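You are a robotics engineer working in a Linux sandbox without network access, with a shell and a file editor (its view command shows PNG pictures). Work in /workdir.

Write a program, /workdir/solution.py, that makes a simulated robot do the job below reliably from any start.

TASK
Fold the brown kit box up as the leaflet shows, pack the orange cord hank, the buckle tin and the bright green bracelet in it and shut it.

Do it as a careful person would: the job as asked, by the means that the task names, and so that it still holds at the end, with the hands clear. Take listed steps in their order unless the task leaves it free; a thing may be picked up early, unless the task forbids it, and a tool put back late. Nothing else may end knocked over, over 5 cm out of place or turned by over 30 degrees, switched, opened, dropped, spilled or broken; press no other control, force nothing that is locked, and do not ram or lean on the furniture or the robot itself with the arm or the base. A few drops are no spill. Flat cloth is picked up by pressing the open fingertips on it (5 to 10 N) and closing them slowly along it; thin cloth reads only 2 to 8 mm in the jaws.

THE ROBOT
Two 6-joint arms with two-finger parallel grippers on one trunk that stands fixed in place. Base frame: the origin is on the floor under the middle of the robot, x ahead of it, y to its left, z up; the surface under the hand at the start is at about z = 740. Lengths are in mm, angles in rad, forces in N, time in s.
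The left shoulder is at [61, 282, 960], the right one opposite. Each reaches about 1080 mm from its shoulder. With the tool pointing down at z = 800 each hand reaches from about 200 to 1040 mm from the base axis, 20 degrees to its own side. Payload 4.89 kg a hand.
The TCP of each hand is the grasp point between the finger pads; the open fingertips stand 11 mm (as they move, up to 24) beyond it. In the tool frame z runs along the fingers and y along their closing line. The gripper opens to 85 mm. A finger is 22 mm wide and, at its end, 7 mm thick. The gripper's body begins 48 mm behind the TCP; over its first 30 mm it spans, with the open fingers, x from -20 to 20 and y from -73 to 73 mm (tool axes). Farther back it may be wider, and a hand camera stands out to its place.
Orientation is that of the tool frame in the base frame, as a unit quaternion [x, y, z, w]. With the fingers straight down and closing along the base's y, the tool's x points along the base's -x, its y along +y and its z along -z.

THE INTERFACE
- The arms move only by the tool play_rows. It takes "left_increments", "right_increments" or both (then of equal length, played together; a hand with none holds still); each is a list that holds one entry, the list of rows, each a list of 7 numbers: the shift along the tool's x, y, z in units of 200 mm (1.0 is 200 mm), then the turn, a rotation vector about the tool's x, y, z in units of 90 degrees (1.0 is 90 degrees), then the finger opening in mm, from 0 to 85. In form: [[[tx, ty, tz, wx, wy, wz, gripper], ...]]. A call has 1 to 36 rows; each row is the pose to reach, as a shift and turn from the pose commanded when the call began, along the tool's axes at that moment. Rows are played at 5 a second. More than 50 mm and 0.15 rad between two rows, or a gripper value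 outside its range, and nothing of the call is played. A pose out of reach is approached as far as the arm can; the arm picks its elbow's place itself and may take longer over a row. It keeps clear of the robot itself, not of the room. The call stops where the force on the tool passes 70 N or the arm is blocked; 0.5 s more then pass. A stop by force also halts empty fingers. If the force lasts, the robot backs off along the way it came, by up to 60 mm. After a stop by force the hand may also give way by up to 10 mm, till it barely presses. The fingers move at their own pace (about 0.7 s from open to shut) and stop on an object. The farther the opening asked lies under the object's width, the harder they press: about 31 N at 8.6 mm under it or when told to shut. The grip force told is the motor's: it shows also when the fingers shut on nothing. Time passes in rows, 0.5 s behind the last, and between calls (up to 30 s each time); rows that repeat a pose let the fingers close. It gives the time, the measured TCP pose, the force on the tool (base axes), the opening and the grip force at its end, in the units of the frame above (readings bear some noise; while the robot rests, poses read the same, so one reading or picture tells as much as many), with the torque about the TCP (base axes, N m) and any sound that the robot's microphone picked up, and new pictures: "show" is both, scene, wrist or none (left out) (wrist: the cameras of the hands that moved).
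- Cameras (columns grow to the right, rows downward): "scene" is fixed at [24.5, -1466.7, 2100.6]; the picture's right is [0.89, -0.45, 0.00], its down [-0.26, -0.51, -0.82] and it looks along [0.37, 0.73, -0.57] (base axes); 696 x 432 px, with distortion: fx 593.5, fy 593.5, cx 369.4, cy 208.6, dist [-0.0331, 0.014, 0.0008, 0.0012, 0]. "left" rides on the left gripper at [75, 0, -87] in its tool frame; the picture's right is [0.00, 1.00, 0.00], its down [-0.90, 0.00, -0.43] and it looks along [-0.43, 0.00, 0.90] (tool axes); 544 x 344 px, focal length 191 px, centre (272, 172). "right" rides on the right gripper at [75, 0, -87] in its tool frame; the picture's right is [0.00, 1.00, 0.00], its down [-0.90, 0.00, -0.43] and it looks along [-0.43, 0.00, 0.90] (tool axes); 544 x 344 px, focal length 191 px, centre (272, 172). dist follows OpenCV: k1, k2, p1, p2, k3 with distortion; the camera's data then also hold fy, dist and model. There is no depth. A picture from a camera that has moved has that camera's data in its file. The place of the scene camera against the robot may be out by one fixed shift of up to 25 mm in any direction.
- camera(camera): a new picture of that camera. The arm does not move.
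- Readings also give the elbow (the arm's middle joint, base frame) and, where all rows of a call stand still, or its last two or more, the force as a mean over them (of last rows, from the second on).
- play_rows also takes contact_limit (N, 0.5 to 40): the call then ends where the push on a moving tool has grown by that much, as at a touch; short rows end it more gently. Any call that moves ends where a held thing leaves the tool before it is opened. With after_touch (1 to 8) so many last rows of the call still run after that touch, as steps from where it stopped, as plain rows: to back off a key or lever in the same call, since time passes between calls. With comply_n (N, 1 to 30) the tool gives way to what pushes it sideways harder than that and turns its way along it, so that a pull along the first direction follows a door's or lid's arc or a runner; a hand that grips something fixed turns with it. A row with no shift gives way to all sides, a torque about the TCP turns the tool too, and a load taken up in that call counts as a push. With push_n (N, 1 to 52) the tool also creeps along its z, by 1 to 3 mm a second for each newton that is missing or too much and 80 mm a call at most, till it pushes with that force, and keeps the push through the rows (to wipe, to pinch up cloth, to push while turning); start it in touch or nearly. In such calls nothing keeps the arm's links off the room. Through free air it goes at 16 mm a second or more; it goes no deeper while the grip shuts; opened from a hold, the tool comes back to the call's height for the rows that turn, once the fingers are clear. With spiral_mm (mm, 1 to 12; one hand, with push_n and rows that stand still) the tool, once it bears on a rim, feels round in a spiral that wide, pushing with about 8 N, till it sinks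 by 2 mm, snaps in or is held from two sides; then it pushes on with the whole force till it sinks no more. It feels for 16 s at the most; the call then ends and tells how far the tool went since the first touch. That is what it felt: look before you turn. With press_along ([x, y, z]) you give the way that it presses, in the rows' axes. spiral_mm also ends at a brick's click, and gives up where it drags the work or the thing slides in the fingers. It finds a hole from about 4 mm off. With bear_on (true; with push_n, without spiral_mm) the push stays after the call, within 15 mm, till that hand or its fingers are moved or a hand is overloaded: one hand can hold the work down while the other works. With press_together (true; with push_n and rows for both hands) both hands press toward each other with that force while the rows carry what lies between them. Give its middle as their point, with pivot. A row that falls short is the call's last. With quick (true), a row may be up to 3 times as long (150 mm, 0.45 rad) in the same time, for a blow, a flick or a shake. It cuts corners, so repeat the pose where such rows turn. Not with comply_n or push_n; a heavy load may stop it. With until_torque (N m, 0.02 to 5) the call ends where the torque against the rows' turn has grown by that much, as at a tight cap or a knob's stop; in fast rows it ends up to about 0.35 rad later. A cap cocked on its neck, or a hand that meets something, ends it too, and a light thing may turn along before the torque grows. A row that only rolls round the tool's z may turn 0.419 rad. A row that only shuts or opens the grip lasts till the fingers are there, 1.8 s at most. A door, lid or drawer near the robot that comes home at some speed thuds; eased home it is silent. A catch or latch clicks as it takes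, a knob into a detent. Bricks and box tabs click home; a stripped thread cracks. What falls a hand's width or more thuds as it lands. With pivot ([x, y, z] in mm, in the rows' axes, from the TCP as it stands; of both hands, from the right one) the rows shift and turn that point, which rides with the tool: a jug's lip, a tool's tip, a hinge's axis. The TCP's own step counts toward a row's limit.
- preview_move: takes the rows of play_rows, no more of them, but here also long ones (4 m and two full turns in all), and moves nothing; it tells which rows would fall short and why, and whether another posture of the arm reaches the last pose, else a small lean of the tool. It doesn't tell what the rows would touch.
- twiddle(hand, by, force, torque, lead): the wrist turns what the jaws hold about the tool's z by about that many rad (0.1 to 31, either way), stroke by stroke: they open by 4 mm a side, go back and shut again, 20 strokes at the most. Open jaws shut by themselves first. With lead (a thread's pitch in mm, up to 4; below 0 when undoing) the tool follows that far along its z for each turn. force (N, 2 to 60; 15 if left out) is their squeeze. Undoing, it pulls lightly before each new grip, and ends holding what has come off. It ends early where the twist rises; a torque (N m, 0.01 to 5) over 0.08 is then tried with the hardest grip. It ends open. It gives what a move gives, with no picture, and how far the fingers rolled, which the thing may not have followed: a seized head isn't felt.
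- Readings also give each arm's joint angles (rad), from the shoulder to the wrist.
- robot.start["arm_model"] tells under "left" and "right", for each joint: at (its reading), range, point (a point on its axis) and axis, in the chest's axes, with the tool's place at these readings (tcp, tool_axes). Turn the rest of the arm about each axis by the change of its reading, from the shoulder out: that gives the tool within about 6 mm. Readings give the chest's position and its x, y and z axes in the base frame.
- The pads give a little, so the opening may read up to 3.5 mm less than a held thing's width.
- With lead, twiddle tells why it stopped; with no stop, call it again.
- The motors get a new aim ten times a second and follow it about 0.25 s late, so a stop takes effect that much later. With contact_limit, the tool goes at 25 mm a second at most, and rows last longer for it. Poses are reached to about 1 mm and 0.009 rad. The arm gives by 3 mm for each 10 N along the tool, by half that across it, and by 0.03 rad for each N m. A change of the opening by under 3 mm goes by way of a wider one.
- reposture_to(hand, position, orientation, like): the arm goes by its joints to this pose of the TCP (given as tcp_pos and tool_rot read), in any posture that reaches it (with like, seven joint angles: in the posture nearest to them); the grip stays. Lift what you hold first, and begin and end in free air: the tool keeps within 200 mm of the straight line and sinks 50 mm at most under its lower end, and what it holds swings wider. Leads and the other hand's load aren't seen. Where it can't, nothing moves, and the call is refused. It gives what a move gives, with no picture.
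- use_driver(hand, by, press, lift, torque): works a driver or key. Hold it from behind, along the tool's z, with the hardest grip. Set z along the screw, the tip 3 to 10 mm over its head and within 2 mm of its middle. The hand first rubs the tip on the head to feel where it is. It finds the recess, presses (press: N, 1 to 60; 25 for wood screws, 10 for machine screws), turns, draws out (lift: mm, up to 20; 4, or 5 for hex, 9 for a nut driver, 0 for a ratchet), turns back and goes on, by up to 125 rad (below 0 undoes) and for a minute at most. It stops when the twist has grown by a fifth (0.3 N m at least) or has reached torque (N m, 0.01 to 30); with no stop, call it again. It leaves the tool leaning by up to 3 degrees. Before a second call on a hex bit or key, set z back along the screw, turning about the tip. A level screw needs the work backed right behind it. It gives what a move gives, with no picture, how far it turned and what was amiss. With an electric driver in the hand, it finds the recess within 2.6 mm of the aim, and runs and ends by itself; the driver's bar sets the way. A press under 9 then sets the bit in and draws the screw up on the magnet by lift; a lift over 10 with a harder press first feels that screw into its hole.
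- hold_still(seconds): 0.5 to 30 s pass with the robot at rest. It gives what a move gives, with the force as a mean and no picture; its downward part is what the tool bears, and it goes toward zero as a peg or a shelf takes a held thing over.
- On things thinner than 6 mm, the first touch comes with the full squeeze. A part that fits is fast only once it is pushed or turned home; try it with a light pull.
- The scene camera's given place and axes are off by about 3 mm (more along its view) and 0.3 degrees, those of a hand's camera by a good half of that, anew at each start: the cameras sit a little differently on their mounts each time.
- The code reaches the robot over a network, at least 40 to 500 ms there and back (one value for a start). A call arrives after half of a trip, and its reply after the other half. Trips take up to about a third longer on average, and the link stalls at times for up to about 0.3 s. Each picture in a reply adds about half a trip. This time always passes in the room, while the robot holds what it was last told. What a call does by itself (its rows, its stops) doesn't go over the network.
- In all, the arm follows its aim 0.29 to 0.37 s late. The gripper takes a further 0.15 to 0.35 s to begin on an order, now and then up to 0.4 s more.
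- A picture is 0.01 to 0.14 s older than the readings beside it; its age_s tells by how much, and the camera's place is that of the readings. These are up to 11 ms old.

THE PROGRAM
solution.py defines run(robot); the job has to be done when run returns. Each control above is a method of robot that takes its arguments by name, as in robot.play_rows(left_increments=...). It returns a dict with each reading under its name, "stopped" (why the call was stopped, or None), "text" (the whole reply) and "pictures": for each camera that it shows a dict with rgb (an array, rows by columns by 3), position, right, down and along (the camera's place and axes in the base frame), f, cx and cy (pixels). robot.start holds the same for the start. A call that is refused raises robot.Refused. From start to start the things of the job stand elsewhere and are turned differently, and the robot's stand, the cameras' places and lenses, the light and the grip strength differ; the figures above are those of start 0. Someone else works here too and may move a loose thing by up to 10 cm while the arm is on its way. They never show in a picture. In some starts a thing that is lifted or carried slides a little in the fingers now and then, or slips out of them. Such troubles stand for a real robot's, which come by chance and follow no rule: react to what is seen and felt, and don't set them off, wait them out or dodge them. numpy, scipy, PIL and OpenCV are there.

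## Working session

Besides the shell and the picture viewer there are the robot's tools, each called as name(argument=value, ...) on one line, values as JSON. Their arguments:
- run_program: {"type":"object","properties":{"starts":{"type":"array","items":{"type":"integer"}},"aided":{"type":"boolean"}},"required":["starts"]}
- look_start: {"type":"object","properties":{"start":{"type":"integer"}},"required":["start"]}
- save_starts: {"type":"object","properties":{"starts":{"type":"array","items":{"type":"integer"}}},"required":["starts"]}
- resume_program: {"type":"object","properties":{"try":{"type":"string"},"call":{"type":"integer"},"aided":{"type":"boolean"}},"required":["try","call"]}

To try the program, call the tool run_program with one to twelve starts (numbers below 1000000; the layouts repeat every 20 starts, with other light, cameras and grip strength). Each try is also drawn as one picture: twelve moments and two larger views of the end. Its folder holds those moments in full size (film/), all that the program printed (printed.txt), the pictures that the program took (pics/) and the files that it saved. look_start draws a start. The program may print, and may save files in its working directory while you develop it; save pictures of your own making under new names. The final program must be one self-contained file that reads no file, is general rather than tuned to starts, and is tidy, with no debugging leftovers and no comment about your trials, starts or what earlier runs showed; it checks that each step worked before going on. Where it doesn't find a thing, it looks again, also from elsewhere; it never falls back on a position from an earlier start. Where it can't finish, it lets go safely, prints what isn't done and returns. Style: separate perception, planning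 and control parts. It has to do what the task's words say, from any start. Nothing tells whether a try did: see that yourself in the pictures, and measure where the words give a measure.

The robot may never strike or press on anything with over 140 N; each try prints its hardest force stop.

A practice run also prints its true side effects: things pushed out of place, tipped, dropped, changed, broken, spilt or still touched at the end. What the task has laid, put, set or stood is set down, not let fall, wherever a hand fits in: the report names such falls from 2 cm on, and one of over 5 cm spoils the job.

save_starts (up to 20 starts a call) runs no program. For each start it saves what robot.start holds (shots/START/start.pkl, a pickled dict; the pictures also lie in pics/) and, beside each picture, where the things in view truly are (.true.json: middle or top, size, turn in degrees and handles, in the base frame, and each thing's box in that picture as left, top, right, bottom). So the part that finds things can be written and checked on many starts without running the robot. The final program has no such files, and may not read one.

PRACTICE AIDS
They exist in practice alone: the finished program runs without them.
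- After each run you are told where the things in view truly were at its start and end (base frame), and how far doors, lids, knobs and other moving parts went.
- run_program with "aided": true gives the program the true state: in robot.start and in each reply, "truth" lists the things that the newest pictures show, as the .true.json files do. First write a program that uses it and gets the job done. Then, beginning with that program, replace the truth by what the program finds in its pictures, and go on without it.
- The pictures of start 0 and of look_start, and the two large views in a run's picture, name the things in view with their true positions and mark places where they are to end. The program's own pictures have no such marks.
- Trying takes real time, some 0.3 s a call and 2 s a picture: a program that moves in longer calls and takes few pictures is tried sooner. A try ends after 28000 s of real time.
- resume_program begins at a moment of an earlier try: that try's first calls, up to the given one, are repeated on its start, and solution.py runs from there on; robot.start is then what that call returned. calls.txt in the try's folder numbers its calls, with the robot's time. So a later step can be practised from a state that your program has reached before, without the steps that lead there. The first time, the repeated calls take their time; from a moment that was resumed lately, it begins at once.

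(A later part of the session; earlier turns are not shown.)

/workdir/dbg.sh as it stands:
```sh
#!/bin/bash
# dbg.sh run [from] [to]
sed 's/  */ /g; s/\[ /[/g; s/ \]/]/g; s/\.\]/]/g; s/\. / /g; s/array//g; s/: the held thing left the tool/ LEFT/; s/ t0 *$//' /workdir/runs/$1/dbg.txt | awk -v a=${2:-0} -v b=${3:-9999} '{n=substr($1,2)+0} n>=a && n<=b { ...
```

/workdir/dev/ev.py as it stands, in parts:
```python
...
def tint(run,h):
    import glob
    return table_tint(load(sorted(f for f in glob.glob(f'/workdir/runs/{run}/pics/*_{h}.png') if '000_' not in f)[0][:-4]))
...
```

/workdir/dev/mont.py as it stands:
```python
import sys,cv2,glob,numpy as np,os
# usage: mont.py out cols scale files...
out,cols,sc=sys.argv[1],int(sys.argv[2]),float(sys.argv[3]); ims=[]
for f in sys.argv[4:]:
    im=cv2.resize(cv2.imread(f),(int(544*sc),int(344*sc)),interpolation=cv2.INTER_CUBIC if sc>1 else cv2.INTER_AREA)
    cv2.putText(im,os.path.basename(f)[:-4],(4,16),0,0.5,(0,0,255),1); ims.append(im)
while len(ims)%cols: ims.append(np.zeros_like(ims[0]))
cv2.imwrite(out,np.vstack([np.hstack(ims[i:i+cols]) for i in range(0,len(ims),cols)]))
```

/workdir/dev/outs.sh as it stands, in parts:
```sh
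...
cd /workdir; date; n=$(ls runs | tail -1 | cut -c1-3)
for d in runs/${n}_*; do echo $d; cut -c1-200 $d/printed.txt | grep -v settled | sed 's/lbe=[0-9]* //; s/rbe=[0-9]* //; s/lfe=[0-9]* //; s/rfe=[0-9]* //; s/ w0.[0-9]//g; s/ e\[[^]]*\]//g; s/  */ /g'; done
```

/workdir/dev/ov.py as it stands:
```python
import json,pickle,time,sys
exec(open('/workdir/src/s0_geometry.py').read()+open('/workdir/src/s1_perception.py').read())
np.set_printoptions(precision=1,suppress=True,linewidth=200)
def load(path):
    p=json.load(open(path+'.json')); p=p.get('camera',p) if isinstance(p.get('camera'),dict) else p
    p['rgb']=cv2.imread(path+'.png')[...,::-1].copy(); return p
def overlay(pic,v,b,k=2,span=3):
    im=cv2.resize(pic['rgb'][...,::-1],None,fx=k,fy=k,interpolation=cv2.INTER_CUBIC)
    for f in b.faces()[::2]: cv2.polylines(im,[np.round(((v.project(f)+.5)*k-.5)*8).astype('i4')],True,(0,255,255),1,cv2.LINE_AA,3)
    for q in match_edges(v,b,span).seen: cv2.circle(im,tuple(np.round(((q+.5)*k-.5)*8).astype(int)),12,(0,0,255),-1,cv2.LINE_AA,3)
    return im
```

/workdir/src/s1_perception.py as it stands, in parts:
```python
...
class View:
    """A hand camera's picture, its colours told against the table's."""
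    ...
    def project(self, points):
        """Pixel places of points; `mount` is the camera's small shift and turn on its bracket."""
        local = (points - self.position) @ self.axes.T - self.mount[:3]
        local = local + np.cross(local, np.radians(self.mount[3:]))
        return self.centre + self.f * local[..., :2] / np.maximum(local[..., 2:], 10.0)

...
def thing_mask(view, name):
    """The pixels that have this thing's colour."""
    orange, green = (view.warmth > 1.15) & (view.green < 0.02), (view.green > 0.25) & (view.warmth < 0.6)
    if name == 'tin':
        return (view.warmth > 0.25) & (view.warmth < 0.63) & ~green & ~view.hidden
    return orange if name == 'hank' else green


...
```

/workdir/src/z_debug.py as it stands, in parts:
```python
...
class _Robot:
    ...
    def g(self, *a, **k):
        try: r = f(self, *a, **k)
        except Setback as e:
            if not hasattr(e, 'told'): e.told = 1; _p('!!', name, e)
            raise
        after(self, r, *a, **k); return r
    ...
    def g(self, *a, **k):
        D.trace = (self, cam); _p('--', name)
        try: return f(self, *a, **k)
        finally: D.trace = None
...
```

```bash
cd /workdir; ./dbg.sh 037_start4 75 | grep -v "thing\|picked" | awk 'NR<200' | sed 's/|.*lbe.*//' | cut -c1-150
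```

```text
#77  box l [680.9 -1.5] 89.2 q0.91 err[-0.1 0.5] 0.2 t0 ns:90 
#90  box l [679.6 -1.4] 89.7 q0.83 err[0.6 0.6] -0.3 t0 fs:94 
#96  ear fbe 95 
#102  ear nbe 95 
#106  box lr [678.3 -2.9] 89.7 q0.80 err[0.3 -0.9] -0.3
#111  box r [678.5 -2.3] 89.5 q0.85 err[0.5 0.7] -0.5
#117  ear ffe 95 
#123  ear nfe 95 
#125  box r [679 -1.8] 89.5 q0.97 err[1 1.3] -0.5
#125  -- roll_front
#127  B[29.9 8.7] f[0.2 44.6] w0.0 F*[-194 11.1] f[-0.1 -0.4] w0.0 | bw=0 fw=0 iw=-0 lid=-0 wt=1 box[-1 -1.3]
#129  B[30.1 8.8] f[0.8 43.9] w0.0 F*[-186.9 0.5] f[-15.6 3.8] w0.0 | bw=0 fw=0 iw=-0 lid=-0 wt=1 box[-1 -0.3]
#131  B[30.9 9] f[3.1 44.3] w0.0 F*[-185.9 7.4] f[-15.2 0.8] w0.0 | bw=0 fw=2 iw=2 lid=-0 wt=3 box[-1 -0.3]
#133  B[31.1 9] f[3.1 44.4] w0.0 F*[-89.5 78.6] f[-1.9 1.6] w0.0 | bw=0 fw=50 iw=12 lid=-0 wt=65 box[-1 -0.3]
#135  B[31 9] f[3.3 44.5] w0.0 F*[-195.4 81.1] f[0.3 0] w0.0 | bw=0 fw=24 iw=1 lid=-0 wt=34 box[-1 -0.3]
#137  B[31 9] f[3.2 43.9] w0.0 F*[-197.2 22.6] f[0.6 0.1] w21.9 | bw=0 fw=24 iw=1 lid=-0 wt=34 box[-1 -0.3]
#139  B[31 9] f[2.4 44.3] w0.0 F*[-64 46.3] f[-2.6 2.1] w52.5 | bw=0 fw=91 iw=6 lid=-0 wt=60 box[-1 -0.3]
#140  >> row 16 (right hand) LEFT
#143  B[30.6 8.5] f[-0.3 49.6] w0.0 F*[-62.7 12.1] f[1.4 2.4] w30.8 | bw=0 fw=90 iw=52 lid=-0 wt=97 box[0 -0.2]
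#145  B[30.6 8.5] f[-1.4 48.4] w0.0 F*[-66.1 11.5] f[2.3 -0.4] w25.5 | bw=0 fw=89 iw=59 lid=-0 wt=97 box[0 -0.2]
#147  B[30.6 8.5] f[0.1 49.5] w0.0 F*[-67.8 11.7] f[5.2 -3.7] w21.6 | bw=0 fw=89 iw=72 lid=-0 wt=90 box[0 -0.2]
#149  B[30.5 8.5] f[0.6 49.8] w0.0 F*[-70.7 12.5] f[5.9 -6.2] w16.0 | bw=0 fw=89 iw=97 lid=-0 wt=74 box[0 -0.2]
#151  B[30.5 8.6] f[1.1 49.6] w0.0 F*[-73.8 13.4] f[-0.9 -12.4] w9.2 | bw=0 fw=90 iw=108 lid=-0 wt=72 box[0 -0.2]
#153  B[30.5 8.5] f[0.3 49.4] w0.0 F*[-73.5 13.7] f[0 -0.2] w15.6 | bw=0 fw=90 iw=102 lid=-0 wt=77 box[0 -0.2]
#155  B[30.5 8.5] f[0.2 49.5] w0.0 F*[-74.1 14] f[0.2 -0.1] w29.5 | bw=0 fw=90 iw=101 lid=-0 wt=78 box[0 -0.2]
#157  B[30.5 8.5] f[0.7 49.1] w0.0 F*[-74 99.2] f[-0.2 0.2] w29.5 | bw=0 fw=90 iw=101 lid=-0 wt=78 box[0 -0.2]
#159  B[30.5 8.5] f[-0.5 50] w0.0 F*[-71.4 65.8] f[0.5 0.7] w0.0 | bw=0 fw=90 iw=100 lid=-0 wt=79 box[0 -0.2]
#160  >> heard: click, click
#161  B[30.5 8.5] f[-0.2 48.4] w0.0 F*[-69.8 49.9] f[0.4 25.1] w0.0 | bw=0 fw=90 iw=89 lid=-0 wt=90 box[0 -0.2]
#163  box r [679 -0.1] 89.4 q0.93 err[-0 1.9] 0.4 t0 fw:91 
#167  box lr [675.8 -0.4] 89.6 q0.98 err[0.8 0.6] 0.6
#172  box l [675.5 -0.6] 89.5 q0.90 err[0.5 0.4] 0.5
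#183  box l [675.6 -0.2] 89.3 q0.92 err[0.6 0.8] 0.3 t0 nw:96 
#194  box l [675.5 -0.3] 89.5 q0.95 err[0.5 0.7] -0.5 t0 fw:97 
#208  box l [675.6 -4.1] 89.5 q0.94 err[0.6 -2.1] -0.5 t0 flap:54 
#213  box lr [673.7 -2.4] 89.6 q0.89 err[0.7 0.6] -0.4
#217  box l [673.9 -2.8] 89.7 q0.97 err[-0.1 0.2] -0.3
#231  box lr [674.2 -1.8] 89.7 q0.89 err[1.2 1.3] -0.3 t0 bw:46 lid:23 
#238  box l [673.4 -3.4] 89.5 q0.98 err[1.4 0.7] -0.5
#250  box lr [673.6 -2.2] 89.7 q0.98 err[1.6 1.8] -0.3
#282  box l [673.6 -3.2] 89.4 q0.99 err[1.5 0.8] -0.6
#294  box lr [673.4 -2.2] 89.8 q0.97 err[1.4 1.8] -0.2
#300  box r [673.4 -1.2] 89.4 q0.97 err[1.4 2.8] -0.6
#313  box lr [673.7 -2.5] 89.8 q0.97 err[1.7 1.5] -0.2
#316  -- tuck
#317  B*[239.4 219] f[-0.8 0.8] w0.0
#318  F*[-64.1 117.1] f[0 -0.3] w0.1
#320  box lr [672.4 -3.9] 89.5 q0.85 err[0.4 0.1] -0.5
#322  F*[-64.5 71.4] f[0.1 0.2] w0.1 | fw=89 iw=85 lid=22 lf=60 wt=94 box[-0.4 -0.1]
#324  F*[-65.2 55.8] f[0.1 26.8] w0.1 | fw=90 iw=85 lid=22 lf=60 wt=94 box[-0.4 -0.1]
#326  F*[-65.2 55.9] f[0.1 28.4] w0.1 | fw=89 iw=85 lid=22 lf=60 wt=94 box[-0.4 -0.1]
#327  box l [672.8 -4] 89.6 q0.93 err[0.8 -0] -0.4
#328  B*[278.7 229.9] f[0.2 0.2] w70.4 F[-65.1 55.9] f[-0.1 28.6] w0.1
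#330  B*[221.5 52.5] f[-0.1 0.2] w70.4 F[-65.2 55.9] f[0.3 27.6] w0.1 | fw=89 iw=85 lid=22 lf=60 wt=94 box[-0.8 0]
#332  B*[103.7 63.6] f[0.2 0.6] w70.4 F[-65.3 55.8] f[0.4 28.3] w0.1 | bw=74 fw=90 iw=85 lid=26 wt=94 box[-0.8 0]
#334  B*[56.6 56.9] f[2.6 0.6] w70.9 F[-65.4 55.8] f[-0.7 28] w0.1 | bw=91 fw=90 iw=85 lid=50 lf=60 wt=94 box[-0.8 0] t1
#336  B[56.5 57.2] f[1.2 2.7] w70.9 F*[-103.5 27.7] f[-0.9 -0.1] w0.1 | bw=91 fw=89 iw=85 lid=46 wt=94 box[0.3 -5]
#338  B[56.8 56.9] f[2.9 1.6] w70.3 F*[-86.4 25.9] f[-2.9 0.5] w0.1 | bw=91 fw=90 iw=85 lid=50 lf=60 wt=94 box[-0.8 0]
#340  B*[46.6 56] f[3.7 -0.1] w71.5 F[-86.9 26] f[-4.1 0.4] w0.1 | bw=91 fw=90 iw=85 lid=67 lf=60 wt=94 box[0.2 0]
#342  B[47.3 60.8] f[4.5 10.5] w72.8 F*[-70.9 54.3] f[-4.1 -3.4] w0.1 | bw=86 fw=89 iw=86 lid=66 lf=93 wt=93 box[0.2 -2]
#344  B*[43.5 54] f[1.9 5.1] w71.6 F[-70.6 55.3] f[-2.1 -1.5] w0.1 | bw=90 fw=89 iw=86 lid=73 lf=114 wt=93 box[0.2 -2]
#345  >> row 3 (left hand) LEFT
#348  B[43.8 52.7] f[2.4 2.5] w70.6 F*[-74.2 51.7] f[-1.7 -0.7] w0.1 | bw=90 fw=89 iw=86 lid=74 lf=106 wt=93 box[-0.8 -2]
#350  B*[44 51.6] f[2.9 4.9] w71.8 F[-74.2 51.8] f[-2.4 -1.7] w0.1 | bw=89 fw=89 iw=86 lid=78 lf=105 wt=93 box[-0.8 -2]
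#351  >> row 4 (left hand) LEFT
#354  B[42.9 49.2] f[0.3 1.7] w69.4 F*[-105.1 58] f[0.3 -0.4] w0.1 | bw=87 fw=89 iw=86 lid=83 lf=93 wt=93 box[-1.7 -8]
#354  -- press_lid
#356  B[43.3 48.8] f[0.7 2.5] w69.9 F*[-37.4 84.6] f[-1 0.5] w0.1 | bw=86 fw=89 iw=86 lid=84 lf=92 wt=93 box[-1.7 -9]
#359  F*[-38.3 51.2] f[0.1 0.2] w0.1 | bw=87 fw=89 iw=86 lid=94 lf=86 wt=93 box[-1.7 -9]
#360  B*[103.2 128.5] f[0.1 -0.6] w69.8
#361  F*[-130 134.9] f[-0.3 -0.2] w0.1
#366  box lr [671.6 -12] 89.1 q0.99 err[0.5 1] 0.1 t0 bw:87 lid:93 flap:90 
#367  end wt=93 cpu 14
```

View /workdir/runs/037_start1/film.png

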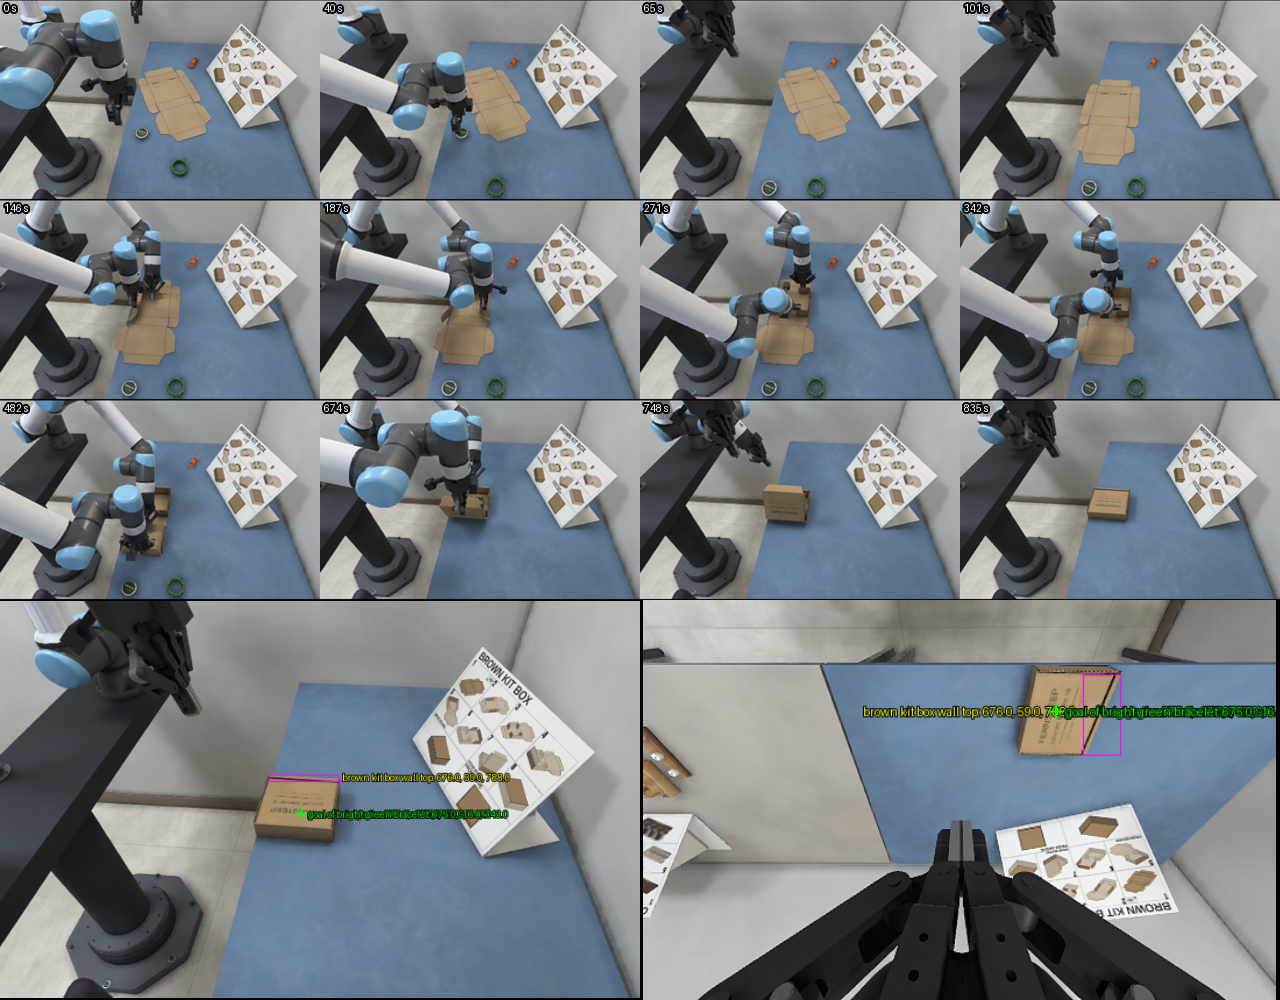

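```bash
cd /workdir && ./dbg.sh 037_start1 | sed -n '/-- tuck/,$p' | sed 's/|.*lbe.*//; s/fw=[0-9]* iw=[0-9]* //; s/wt=[0-9]* //; s/ w0.[0-9]//g' | cut -c1-150; ./dbg.sh 037_start1 | grep "thing\|ear\|click\|!!" | sed 's/|.*//' | tr '\n' ';'; ./dbg.sh 037_start4 | grep "thing\|!!" | tr '\n' ';'
```

```text
#308  -- tuck
#309  F[-226.9 430.3] f[0.6 -1.4] B*[239.9 218.5] f[0.1 -0.1]
#310  F*[-65.3 115.9] f[0.4 -0.8]
#312  box lr [674.7 2.2] -90.8 q0.89 err[-0.3 1.8] 0.2
#314  F*[-65.4 71] f[0.3 0.3] | lid=21 lf=58 box[0.3 -1.8]
#316  F*[-66.4 55.9] f[-0.3 29] | lid=21 lf=58 box[0.3 -1.8]
#318  F*[-66.5 55.9] f[0.6 27.8] | lid=21 lf=58 box[0.3 -1.8]
#319  box r [675.1 2.2] -90.7 q0.96 err[0.1 1.8] 0.3
#320  F[-66.6 55.9] f[1.1 29.4] B*[279.4 229.7] f[-0 0.7] w70.0
#322  F[-66.6 55.9] f[-0.3 29.2] B*[221.9 52.9] f[-0 -0.2] w70.0 | lid=21 lf=58 box[-0.1 -1.8]
#324  F[-66.8 55.9] f[0.4 28] B*[104.5 64] f[0.5 0.4] w70.0 | bw=73 lid=26 box[-0.1 -1.8]
#326  F[-66.9 55.8] f[-0.6 27.6] B*[58.1 57.2] f[2.5 0.7] w70.7 | bw=91 lid=48 lf=58 box[-0.1 -1.8] t1
#328  F*[-104.1 28.3] f[0 0.1] B[57.8 57] f[1.2 2.4] w70.7 | bw=91 lid=46 box[-0.1 -4.8]
#330  F*[-88.7 26.3] f[-2.8 1.1] B[57.7 57] f[2.4 -0.2] w70.5 | bw=91 lid=48 box[-0.1 -1.8]
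#332  F[-88.4 26.2] f[-1.6 0.2] B*[47.6 56.8] f[1.8 0.8] w71.0 | bw=91 lid=66 lf=57 box[-0.1 -0.8]
#334  F*[-72 53.6] f[-3.5 -3.1] B[48.1 61.1] f[3.1 8.5] w74.1 | bw=84 lid=68 lf=87 box[-0.1 -3.8]
#336  F[-71.5 54.6] f[-2.4 -0.9] B*[45.5 54.9] f[3 6.3] w75.5 | bw=87 lid=64 lf=92 box[-0.1 -2.8]
#338  F*[-74.9 52.4] f[-1.5 0.2] B[45.2 53.8] f[0.7 4.3] w74.8 | bw=88 lid=66 lf=84 box[-0.1 -2.8]
#340  F[-74.9 52.3] f[-2 -0.8] B*[44.7 53.3] f[1.5 5.1] w76.3 | bw=86 lid=67 lf=83 box[-0.1 -2.8]
#341  >> row 5 (right hand) LEFT
#344  F*[-105.7 58] f[-0.2 -0.4] B[43.8 50.3] f[1.7 2.2] w73.0 | bw=90 lid=72 lf=54 box[-1.2 -5.8]
#344  -- press_lid
#346  F*[-41.4 85.9] f[-10.8 1] B[46.1 53] f[8.1 6.4] w76.0 | bw=82 lid=64 lf=143 box[-0.2 -5.8]
#348  F*[-40.1 85.6] f[-15.5 4.6] B[47.2 52.9] f[12 6] w76.0 | bw=83 lid=65 lf=143 box[-0.2 -5.8] t1
#351  F*[-41.8 59.5] f[-24.9 16.8] B[52.4 51.1] f[22.1 0.5] w79.2 | bw=86 lid=83 lf=134 box[0.9 1.1] t10
#352  >> row 4 (right hand) LEFT
#354  B*[102.9 128.5] f[-0.2 -0.9] w70.1
#355  F*[-129.7 134.5] f[-0.5 -0.4]
#360  box lr [674.9 -17.8] -90.8 q0.68 err[0.9 0.8] 0.2 t0 bw:35 lid:70 flap:35 |lfe=90 llw=92 lid=49 lf=81 rbe=89 rfe=90 rlw=90 rs=90 wt=94
#362  -- tuck
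#363  F[-247.7 429.1] f[-1 1] B*[240.6 218.8] f[1.2 0.4]
#364  F*[-65.4 116.2] f[-0.2 0.2]
#366  box lr [673.8 -19] -91.0 q0.80 err[-0.2 2.1] 0.0
#368  F*[-65.2 70.2] f[-0.4 -0.2] | lid=49 lf=81 box[0.2 -2.1]
#370  F*[-64.9 55.6] f[0.4 28.9] | lid=49 lf=81 box[1.2 -2.1]
#372  F*[-65.5 55.6] f[1.2 28.6] | lid=49 lf=81 box[1.2 -2.1]
#373  box r [674.7 -15.3] -91.2 q0.86 err[-0.3 -1.7] -0.2
#374  F[-61.7 55.6] f[0.5 28.4] B*[281.4 229.1] f[0.4 0.5] w70.3
#376  F[-61.7 55.6] f[1.3 28.2] B*[224.3 52.2] f[-0.2 -0.6] w70.3 | bw=51 lid=49 box[0.3 1.7]
#378  F[-61.8 55.6] f[-0.2 28.6] B*[107.2 63.4] f[0 0] w70.3 | bw=59 lid=50 box[0.3 1.7]
#380  F[-61.9 55.6] f[0.8 28.8] B*[59.6 56.7] f[1 0.1] w70.8 | bw=85 lid=58 lf=81 box[0.3 1.7]
#382  F*[-103.7 27.3] f[0.3 -0.5] | bw=81 lid=62 lf=81 box[0.2 -1.3]
#384  F*[-87 26.4] f[-0.3 0.5] | bw=82 lid=62 lf=81 box[0.3 0.7]
#386  B*[48.5 55.5] f[0.3 0.9] w70.8 | bw=88 lid=70 lf=81 box[-0.7 0.7]
#388  F*[-70.3 55.2] f[-0.8 0.2] B[48.9 55.8] f[1.2 1.1] w70.8 | bw=87 lid=71 lf=103 box[0.3 -0.3]
#390  F[-70.6 55] f[-1.6 -0.1] B*[46.4 52.2] f[1.7 4] w71.3 | bw=89 lid=77 lf=110 box[0.3 -0.3]
#392  F*[-74.2 52.7] f[-1 0.1] B[46.6 51] f[1.6 0.8] w71.0 | bw=89 lid=78 lf=102 box[-0.7 -0.3]
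#394  F[-74.4 52.3] f[-2.2 -0.5] B*[45.5 50.1] f[0.3 3.2] w71.1 | bw=89 lid=81 lf=102 box[0.3 -0.3]
#396  F*[-105.1 58.7] f[0.6 0.2] | bw=90 lid=82 lf=95 box[0.3 -0.3]
#396  -- press_lid
#398  F*[-36.7 84.3] f[0.7 -0.5] | bw=89 lid=82 lf=94 box[0.3 -0.3]
#401  F*[-37.9 51.7] f[0.1 0.7] | bw=88 lid=93 lf=87 box[0.2 -1.3]
#402  B*[105 128.3] f[-0.4 0.4] w70.4
#403  F*[-129.5 135] f[0.9 0.1]
#408  box lr [675.7 -14.9] -90.8 q0.98 err[0.7 0.9] 0.2 t0 bw:87 lid:92 flap:90 |bw=87 lfe=90 lid=93 lf=86 rbe=90 rfe=90 rlw=90 rs=90 wt=95
#409  end cpu 14
#4  thing hank l None true [881.0, 345.0, 750.0] tilt0;#4  thing hank r None true [881.0, 345.0, 750.0] tilt0;#6  thing hank l None true [881.0, 345.0, 750.0] tilt0;#11  thing bracelet r [827.2 -308] err[0.2 -2] z749 tilt0;#23  thing bracelet r [818.7 -380.4] err[-0.3 -1.4] z749 tilt0;#25  thing tin r [665 -174.1] err[-0 -0.1] z749 tilt0;#37  thing tin r [660.6 -399.8] err[0.6 0.2] z749 tilt0;#111  ear fbe 90 ;#117  ear nbe 90 ;#132  ear ffe 95 ;#140  ear nfe 95 ;#179  >> heard: click, click;#252  thing bracelet r [818.6 -381.8] err[-0.4 -2.8] z749 tilt0;#265  thing bracelet r [712.5 9.3] err[1.5 -3.7] z752 tilt0;#270  thing tin r [660.1 -401.2] err[0.1 -1.2] z749 tilt0;#284  thing tin r [631.8 10] err[0.8 -1] z752 tilt0;#289  thing hank l [880.9 343.6] err[-0.1 -1.4] z750 tilt0 0;#302  thing hank l [677.1 -44.9] err[1.1 -0.9] z753 tilt0 0;#308  thing bracelet l [711.1 9.3] err[0.1 -3.7] z752 tilt0;#308  thing tin l [630.9 10.5] err[-0.1 -0.5] z752 tilt0;#308  thing hank l [674.8 -44.5] err[-1.2 -0.5] z753 tilt0 0;#4  thing hank l None true [893.0, 331.0, 750.0] tilt0;#4  thing hank r None true [893.0, 331.0, 750.0] tilt0;#6  thing hank l None true [893.0, 331.0, 750.0] tilt0;#11  thing hank l [895.4 332.3] err[2.4 1.3] z750 tilt0 0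;#23  thing hank l [901.8 381.5] err[1.8 1.5] z750 tilt0 1;#234  thing bracelet r [783.7 -337.2] err[-0.3 1.8] z749 tilt0;#247  thing bracelet r [710.4 -12] err[1.4 2] z752 tilt0;#252  thing tin r None true [967.0, -237.0, 749.0] tilt0;#258  thing tin r None true [967.0, -237.0, 749.0] tilt0;#264  thing tin r [967.6 -234.5] err[0.6 2.5] z749 tilt0;#276  thing tin r [921.6 -238.6] err[1.6 3.4] z749 tilt0;#278  thing tin r [922.7 -240.5] err[2.7 1.5] z749 tilt0;#291  thing tin r [629.7 -10.4] err[0.7 1.6] z752 tilt0;#296  thing hank l [898.8 381.8] err[-1.2 1.8] z750 tilt0 1;#310  thing hank l [676.7 46] err[1.7 0] z753 tilt0 1;#316  thing bracelet r [708.4 -11.4] err[-0.6 2.6] z752 tilt0;#316  thing tin r [629.4 -10.6] err[0.4 1.4] z752 tilt0;#316  thing hank r [676 48.2] err[1 2.2] z753 tilt0 1;
```

```bash
cd /workdir && ls runs/037_start1/pics | grep png | awk -F_ '$1>=330 && $1<=400' | tr '\n' ' '; python3 dev/mont.py tmp/m.png 3 0.9 runs/037_start1/pics/{333,335,341,345,347,397}_left.png
```

```text
330_right.png 332_left.png 333_right.png 335_left.png 339_right.png 349_left.png 351_left.png 352_right.png 354_left.png 358_left.png 359_right.png 361_left.png 364_left.png 366_left.png 367_right.png 370_left.png 372_left.png 374_left.png 376_left.png 378_left.png 380_left.png 382_left.png 384_left.png 386_left.png 388_left.png 393_left.png 395_left.png 397_left.png 400_left.png [ WARN:0@0.021] global loadsave.cpp:275 findDecoder imread_('runs/037_start1/pics/333_left.png'): can't open/read file: check file path/integrity
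Traceback (most recent call last):
  File "/workdir/dev/mont.py", line 5, in <module>
    im=cv2.resize(cv2.imread(f),(int(544*sc),int(344*sc)),interpolation=cv2.INTER_CUBIC if sc>1 else cv2.INTER_AREA)
cv2.error: OpenCV(4.12.0) /io/opencv/modules/imgproc/src/resize.cpp:4208: error: (-215:Assertion failed) !ssize.empty() in function 'resize'
```

View /workdir/tmp/m.png

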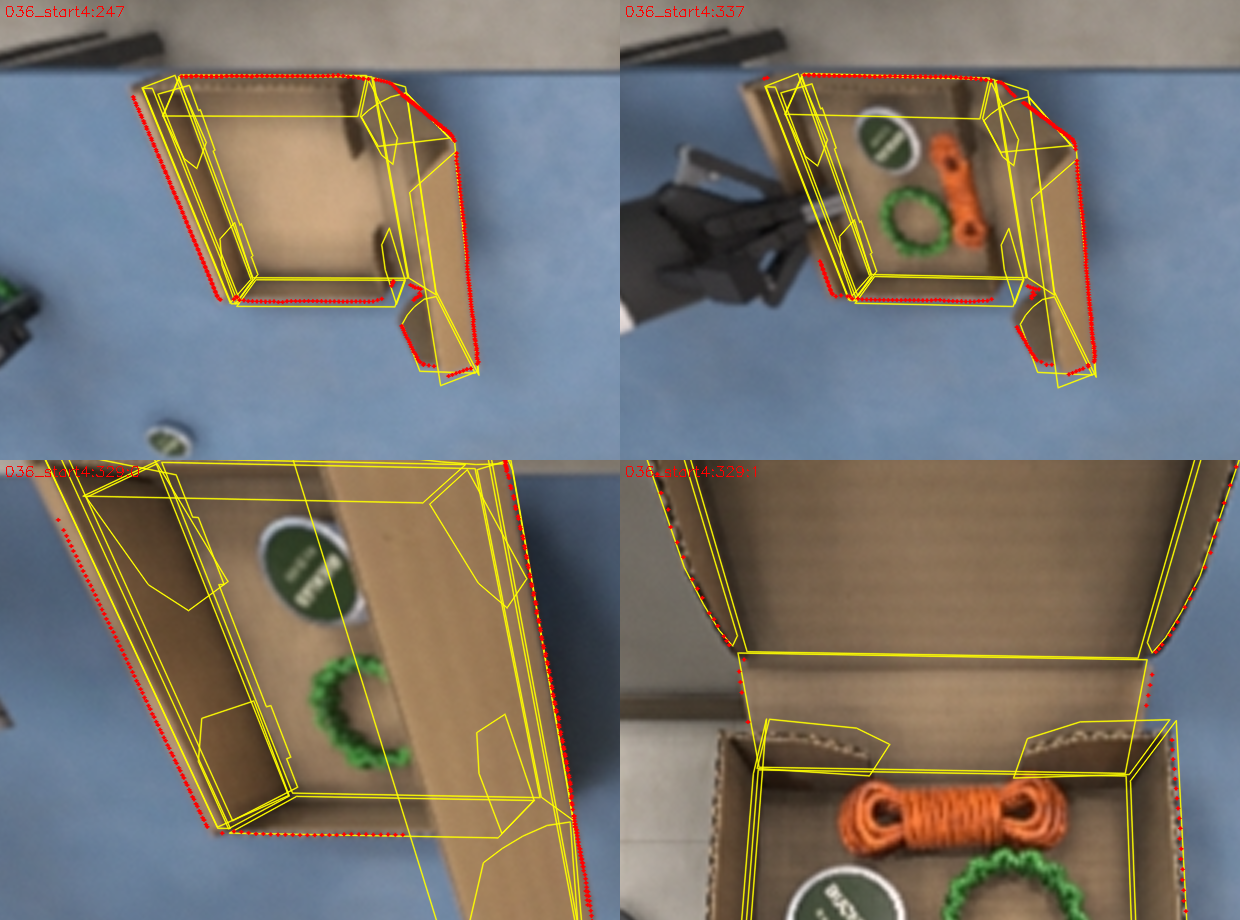

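```bash
cd /workdir && cat > dev/pic.py <<'E'
import sys,pickle,glob,os
# pic.py cols scale run:n ...   (first picture at or after call n)
out=[]
for a in sys.argv[3:]:
    run,n=a.split(':'); L=[e for e in pickle.load(open(f'/workdir/runs/{run}/log.pkl','rb')) if 'cam' in e]
    fs=sorted(f for f in glob.glob(f'/workdir/runs/{run}/pics/*.png') if '/000_' not in f); assert len(fs)==len(L),(len(fs),len(L))
    out.append(next(f for e,f in zip(L,fs) if e['n']>=int(n)))
print(out); os.system(f'python3 /workdir/dev/mont.py /workdir/tmp/m.png {sys.argv[1]} {sys.argv[2]} '+' '.join(out))
E
rm tmp/m.png; python3 dev/pic.py 3 0.85 037_start1:{334,340,344,396} 037_start4:{354,252}
```

```text
['/workdir/runs/037_start1/pics/382_left.png', '/workdir/runs/037_start1/pics/388_left.png', '/workdir/runs/037_start1/pics/393_left.png', '/workdir/runs/037_start1/pics/447_left.png', '/workdir/runs/037_start4/pics/404_right.png', '/workdir/runs/037_start4/pics/297_right.png']
```

View /workdir/tmp/m.png

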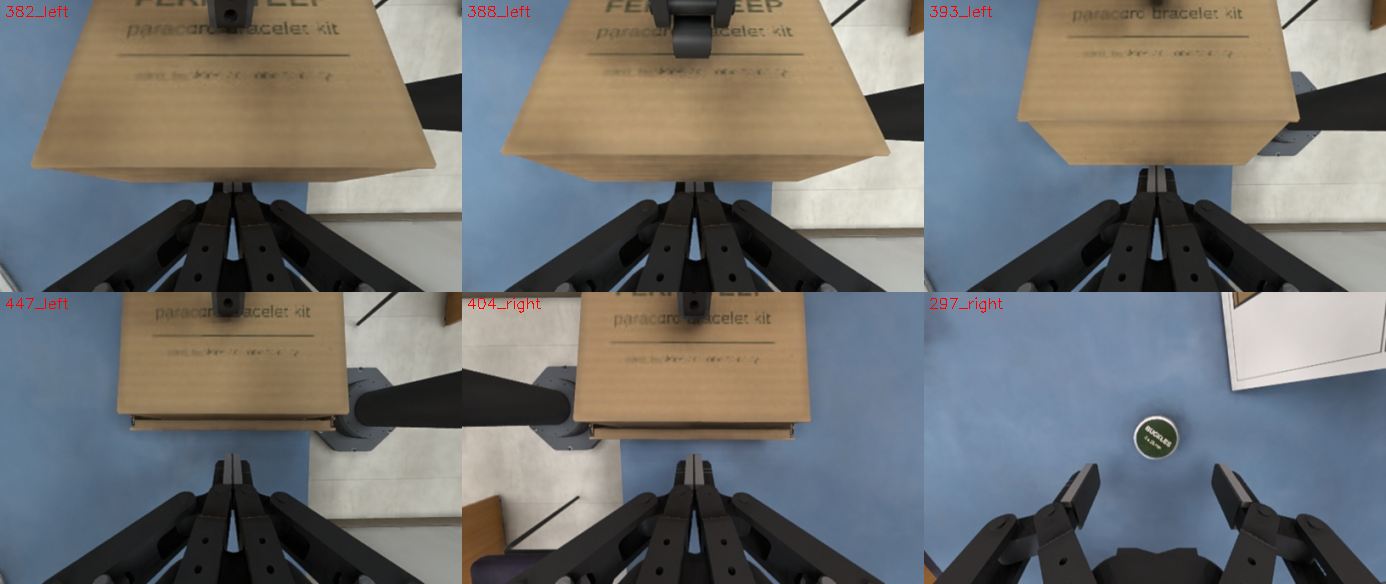

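```bash
cd /workdir && cat > dev/t5.py <<'E'
exec(open('/workdir/dev/ev.py').read())
import glob
def allpics(run):
    L=[e for e in pickle.load(open(f'/workdir/runs/{run}/log.pkl','rb')) if 'cam' in e]
    fs=sorted(f[:-4] for f in glob.glob(f'/workdir/runs/{run}/pics/*.png') if '/000_' not in f)
    return [dict(e,file=f) for e,f in zip(L,fs)]
if __name__=='__main__':
  ims=[]
  for run,n in (('037_start4',252),('037_start4',258),('036_start4',277),('037_start4',264),('037_start1',25),('037_start1',308)):
    e=next(e for e in allpics(run) if e['n']>=n); p=load(e['file']); v=View(p,e['cam'],tint(run,e['cam']),np.zeros(6))
    c=v.project(np.array(e['truth']['buckle tin']['centre'])+[0,0,9]); g=lambda im:cv2.resize(cv2.getRectSubPix(np.ascontiguousarray(im,'f4'),(80,80),tuple(c)),None,fx=2.5,fy=2.5,interpolation=0)
    col=lambda im:np.dstack([g(im)]*3)
    ims.append(np.vstack([np.dstack([g(p['rgb'][...,i]) for i in (2,1,0)]),col(v.warmth*255),col(v.green*600+60),np.dstack([g(thing_mask(v,'tin'))*255,g(thing_mask(v,'bracelet'))*255,g(v.hidden)*255])]))
    x,y=c.astype(int); s=np.s_[y-8:y+8,x-8:x+8]; print([np.percentile(a[s],[10,50,90]).round(2).tolist() for a in (v.warmth,v.green,v.light)])
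  cv2.imwrite('tmp/m.png',np.clip(np.hstack(ims),0,255))
E
python3 dev/t5.py
```

```text
[[0.42, 0.49, 0.55], [0.02, 0.12, 0.28], [-0.9, -0.45, 0.25]]
[[0.42, 0.48, 0.55], [0.02, 0.12, 0.28], [-0.91, -0.5, 0.22]]
[[0.41, 0.49, 0.55], [0.02, 0.12, 0.28], [-0.97, -0.53, 0.18]]
[[0.42, 0.49, 0.55], [0.02, 0.12, 0.27], [-0.87, -0.43, 0.27]]
[[0.43, 0.48, 0.49], [0.03, 0.09, 0.12], [-0.48, -0.22, 0.31]]
[[0.46, 0.48, 0.5], [0.04, 0.12, 0.18], [-0.7, -0.42, 0.15]][ WARN:0@1.070] global loadsave.cpp:1063 imwrite_ Unsupported depth image for selected encoder is fallbacked to CV_8U.
```

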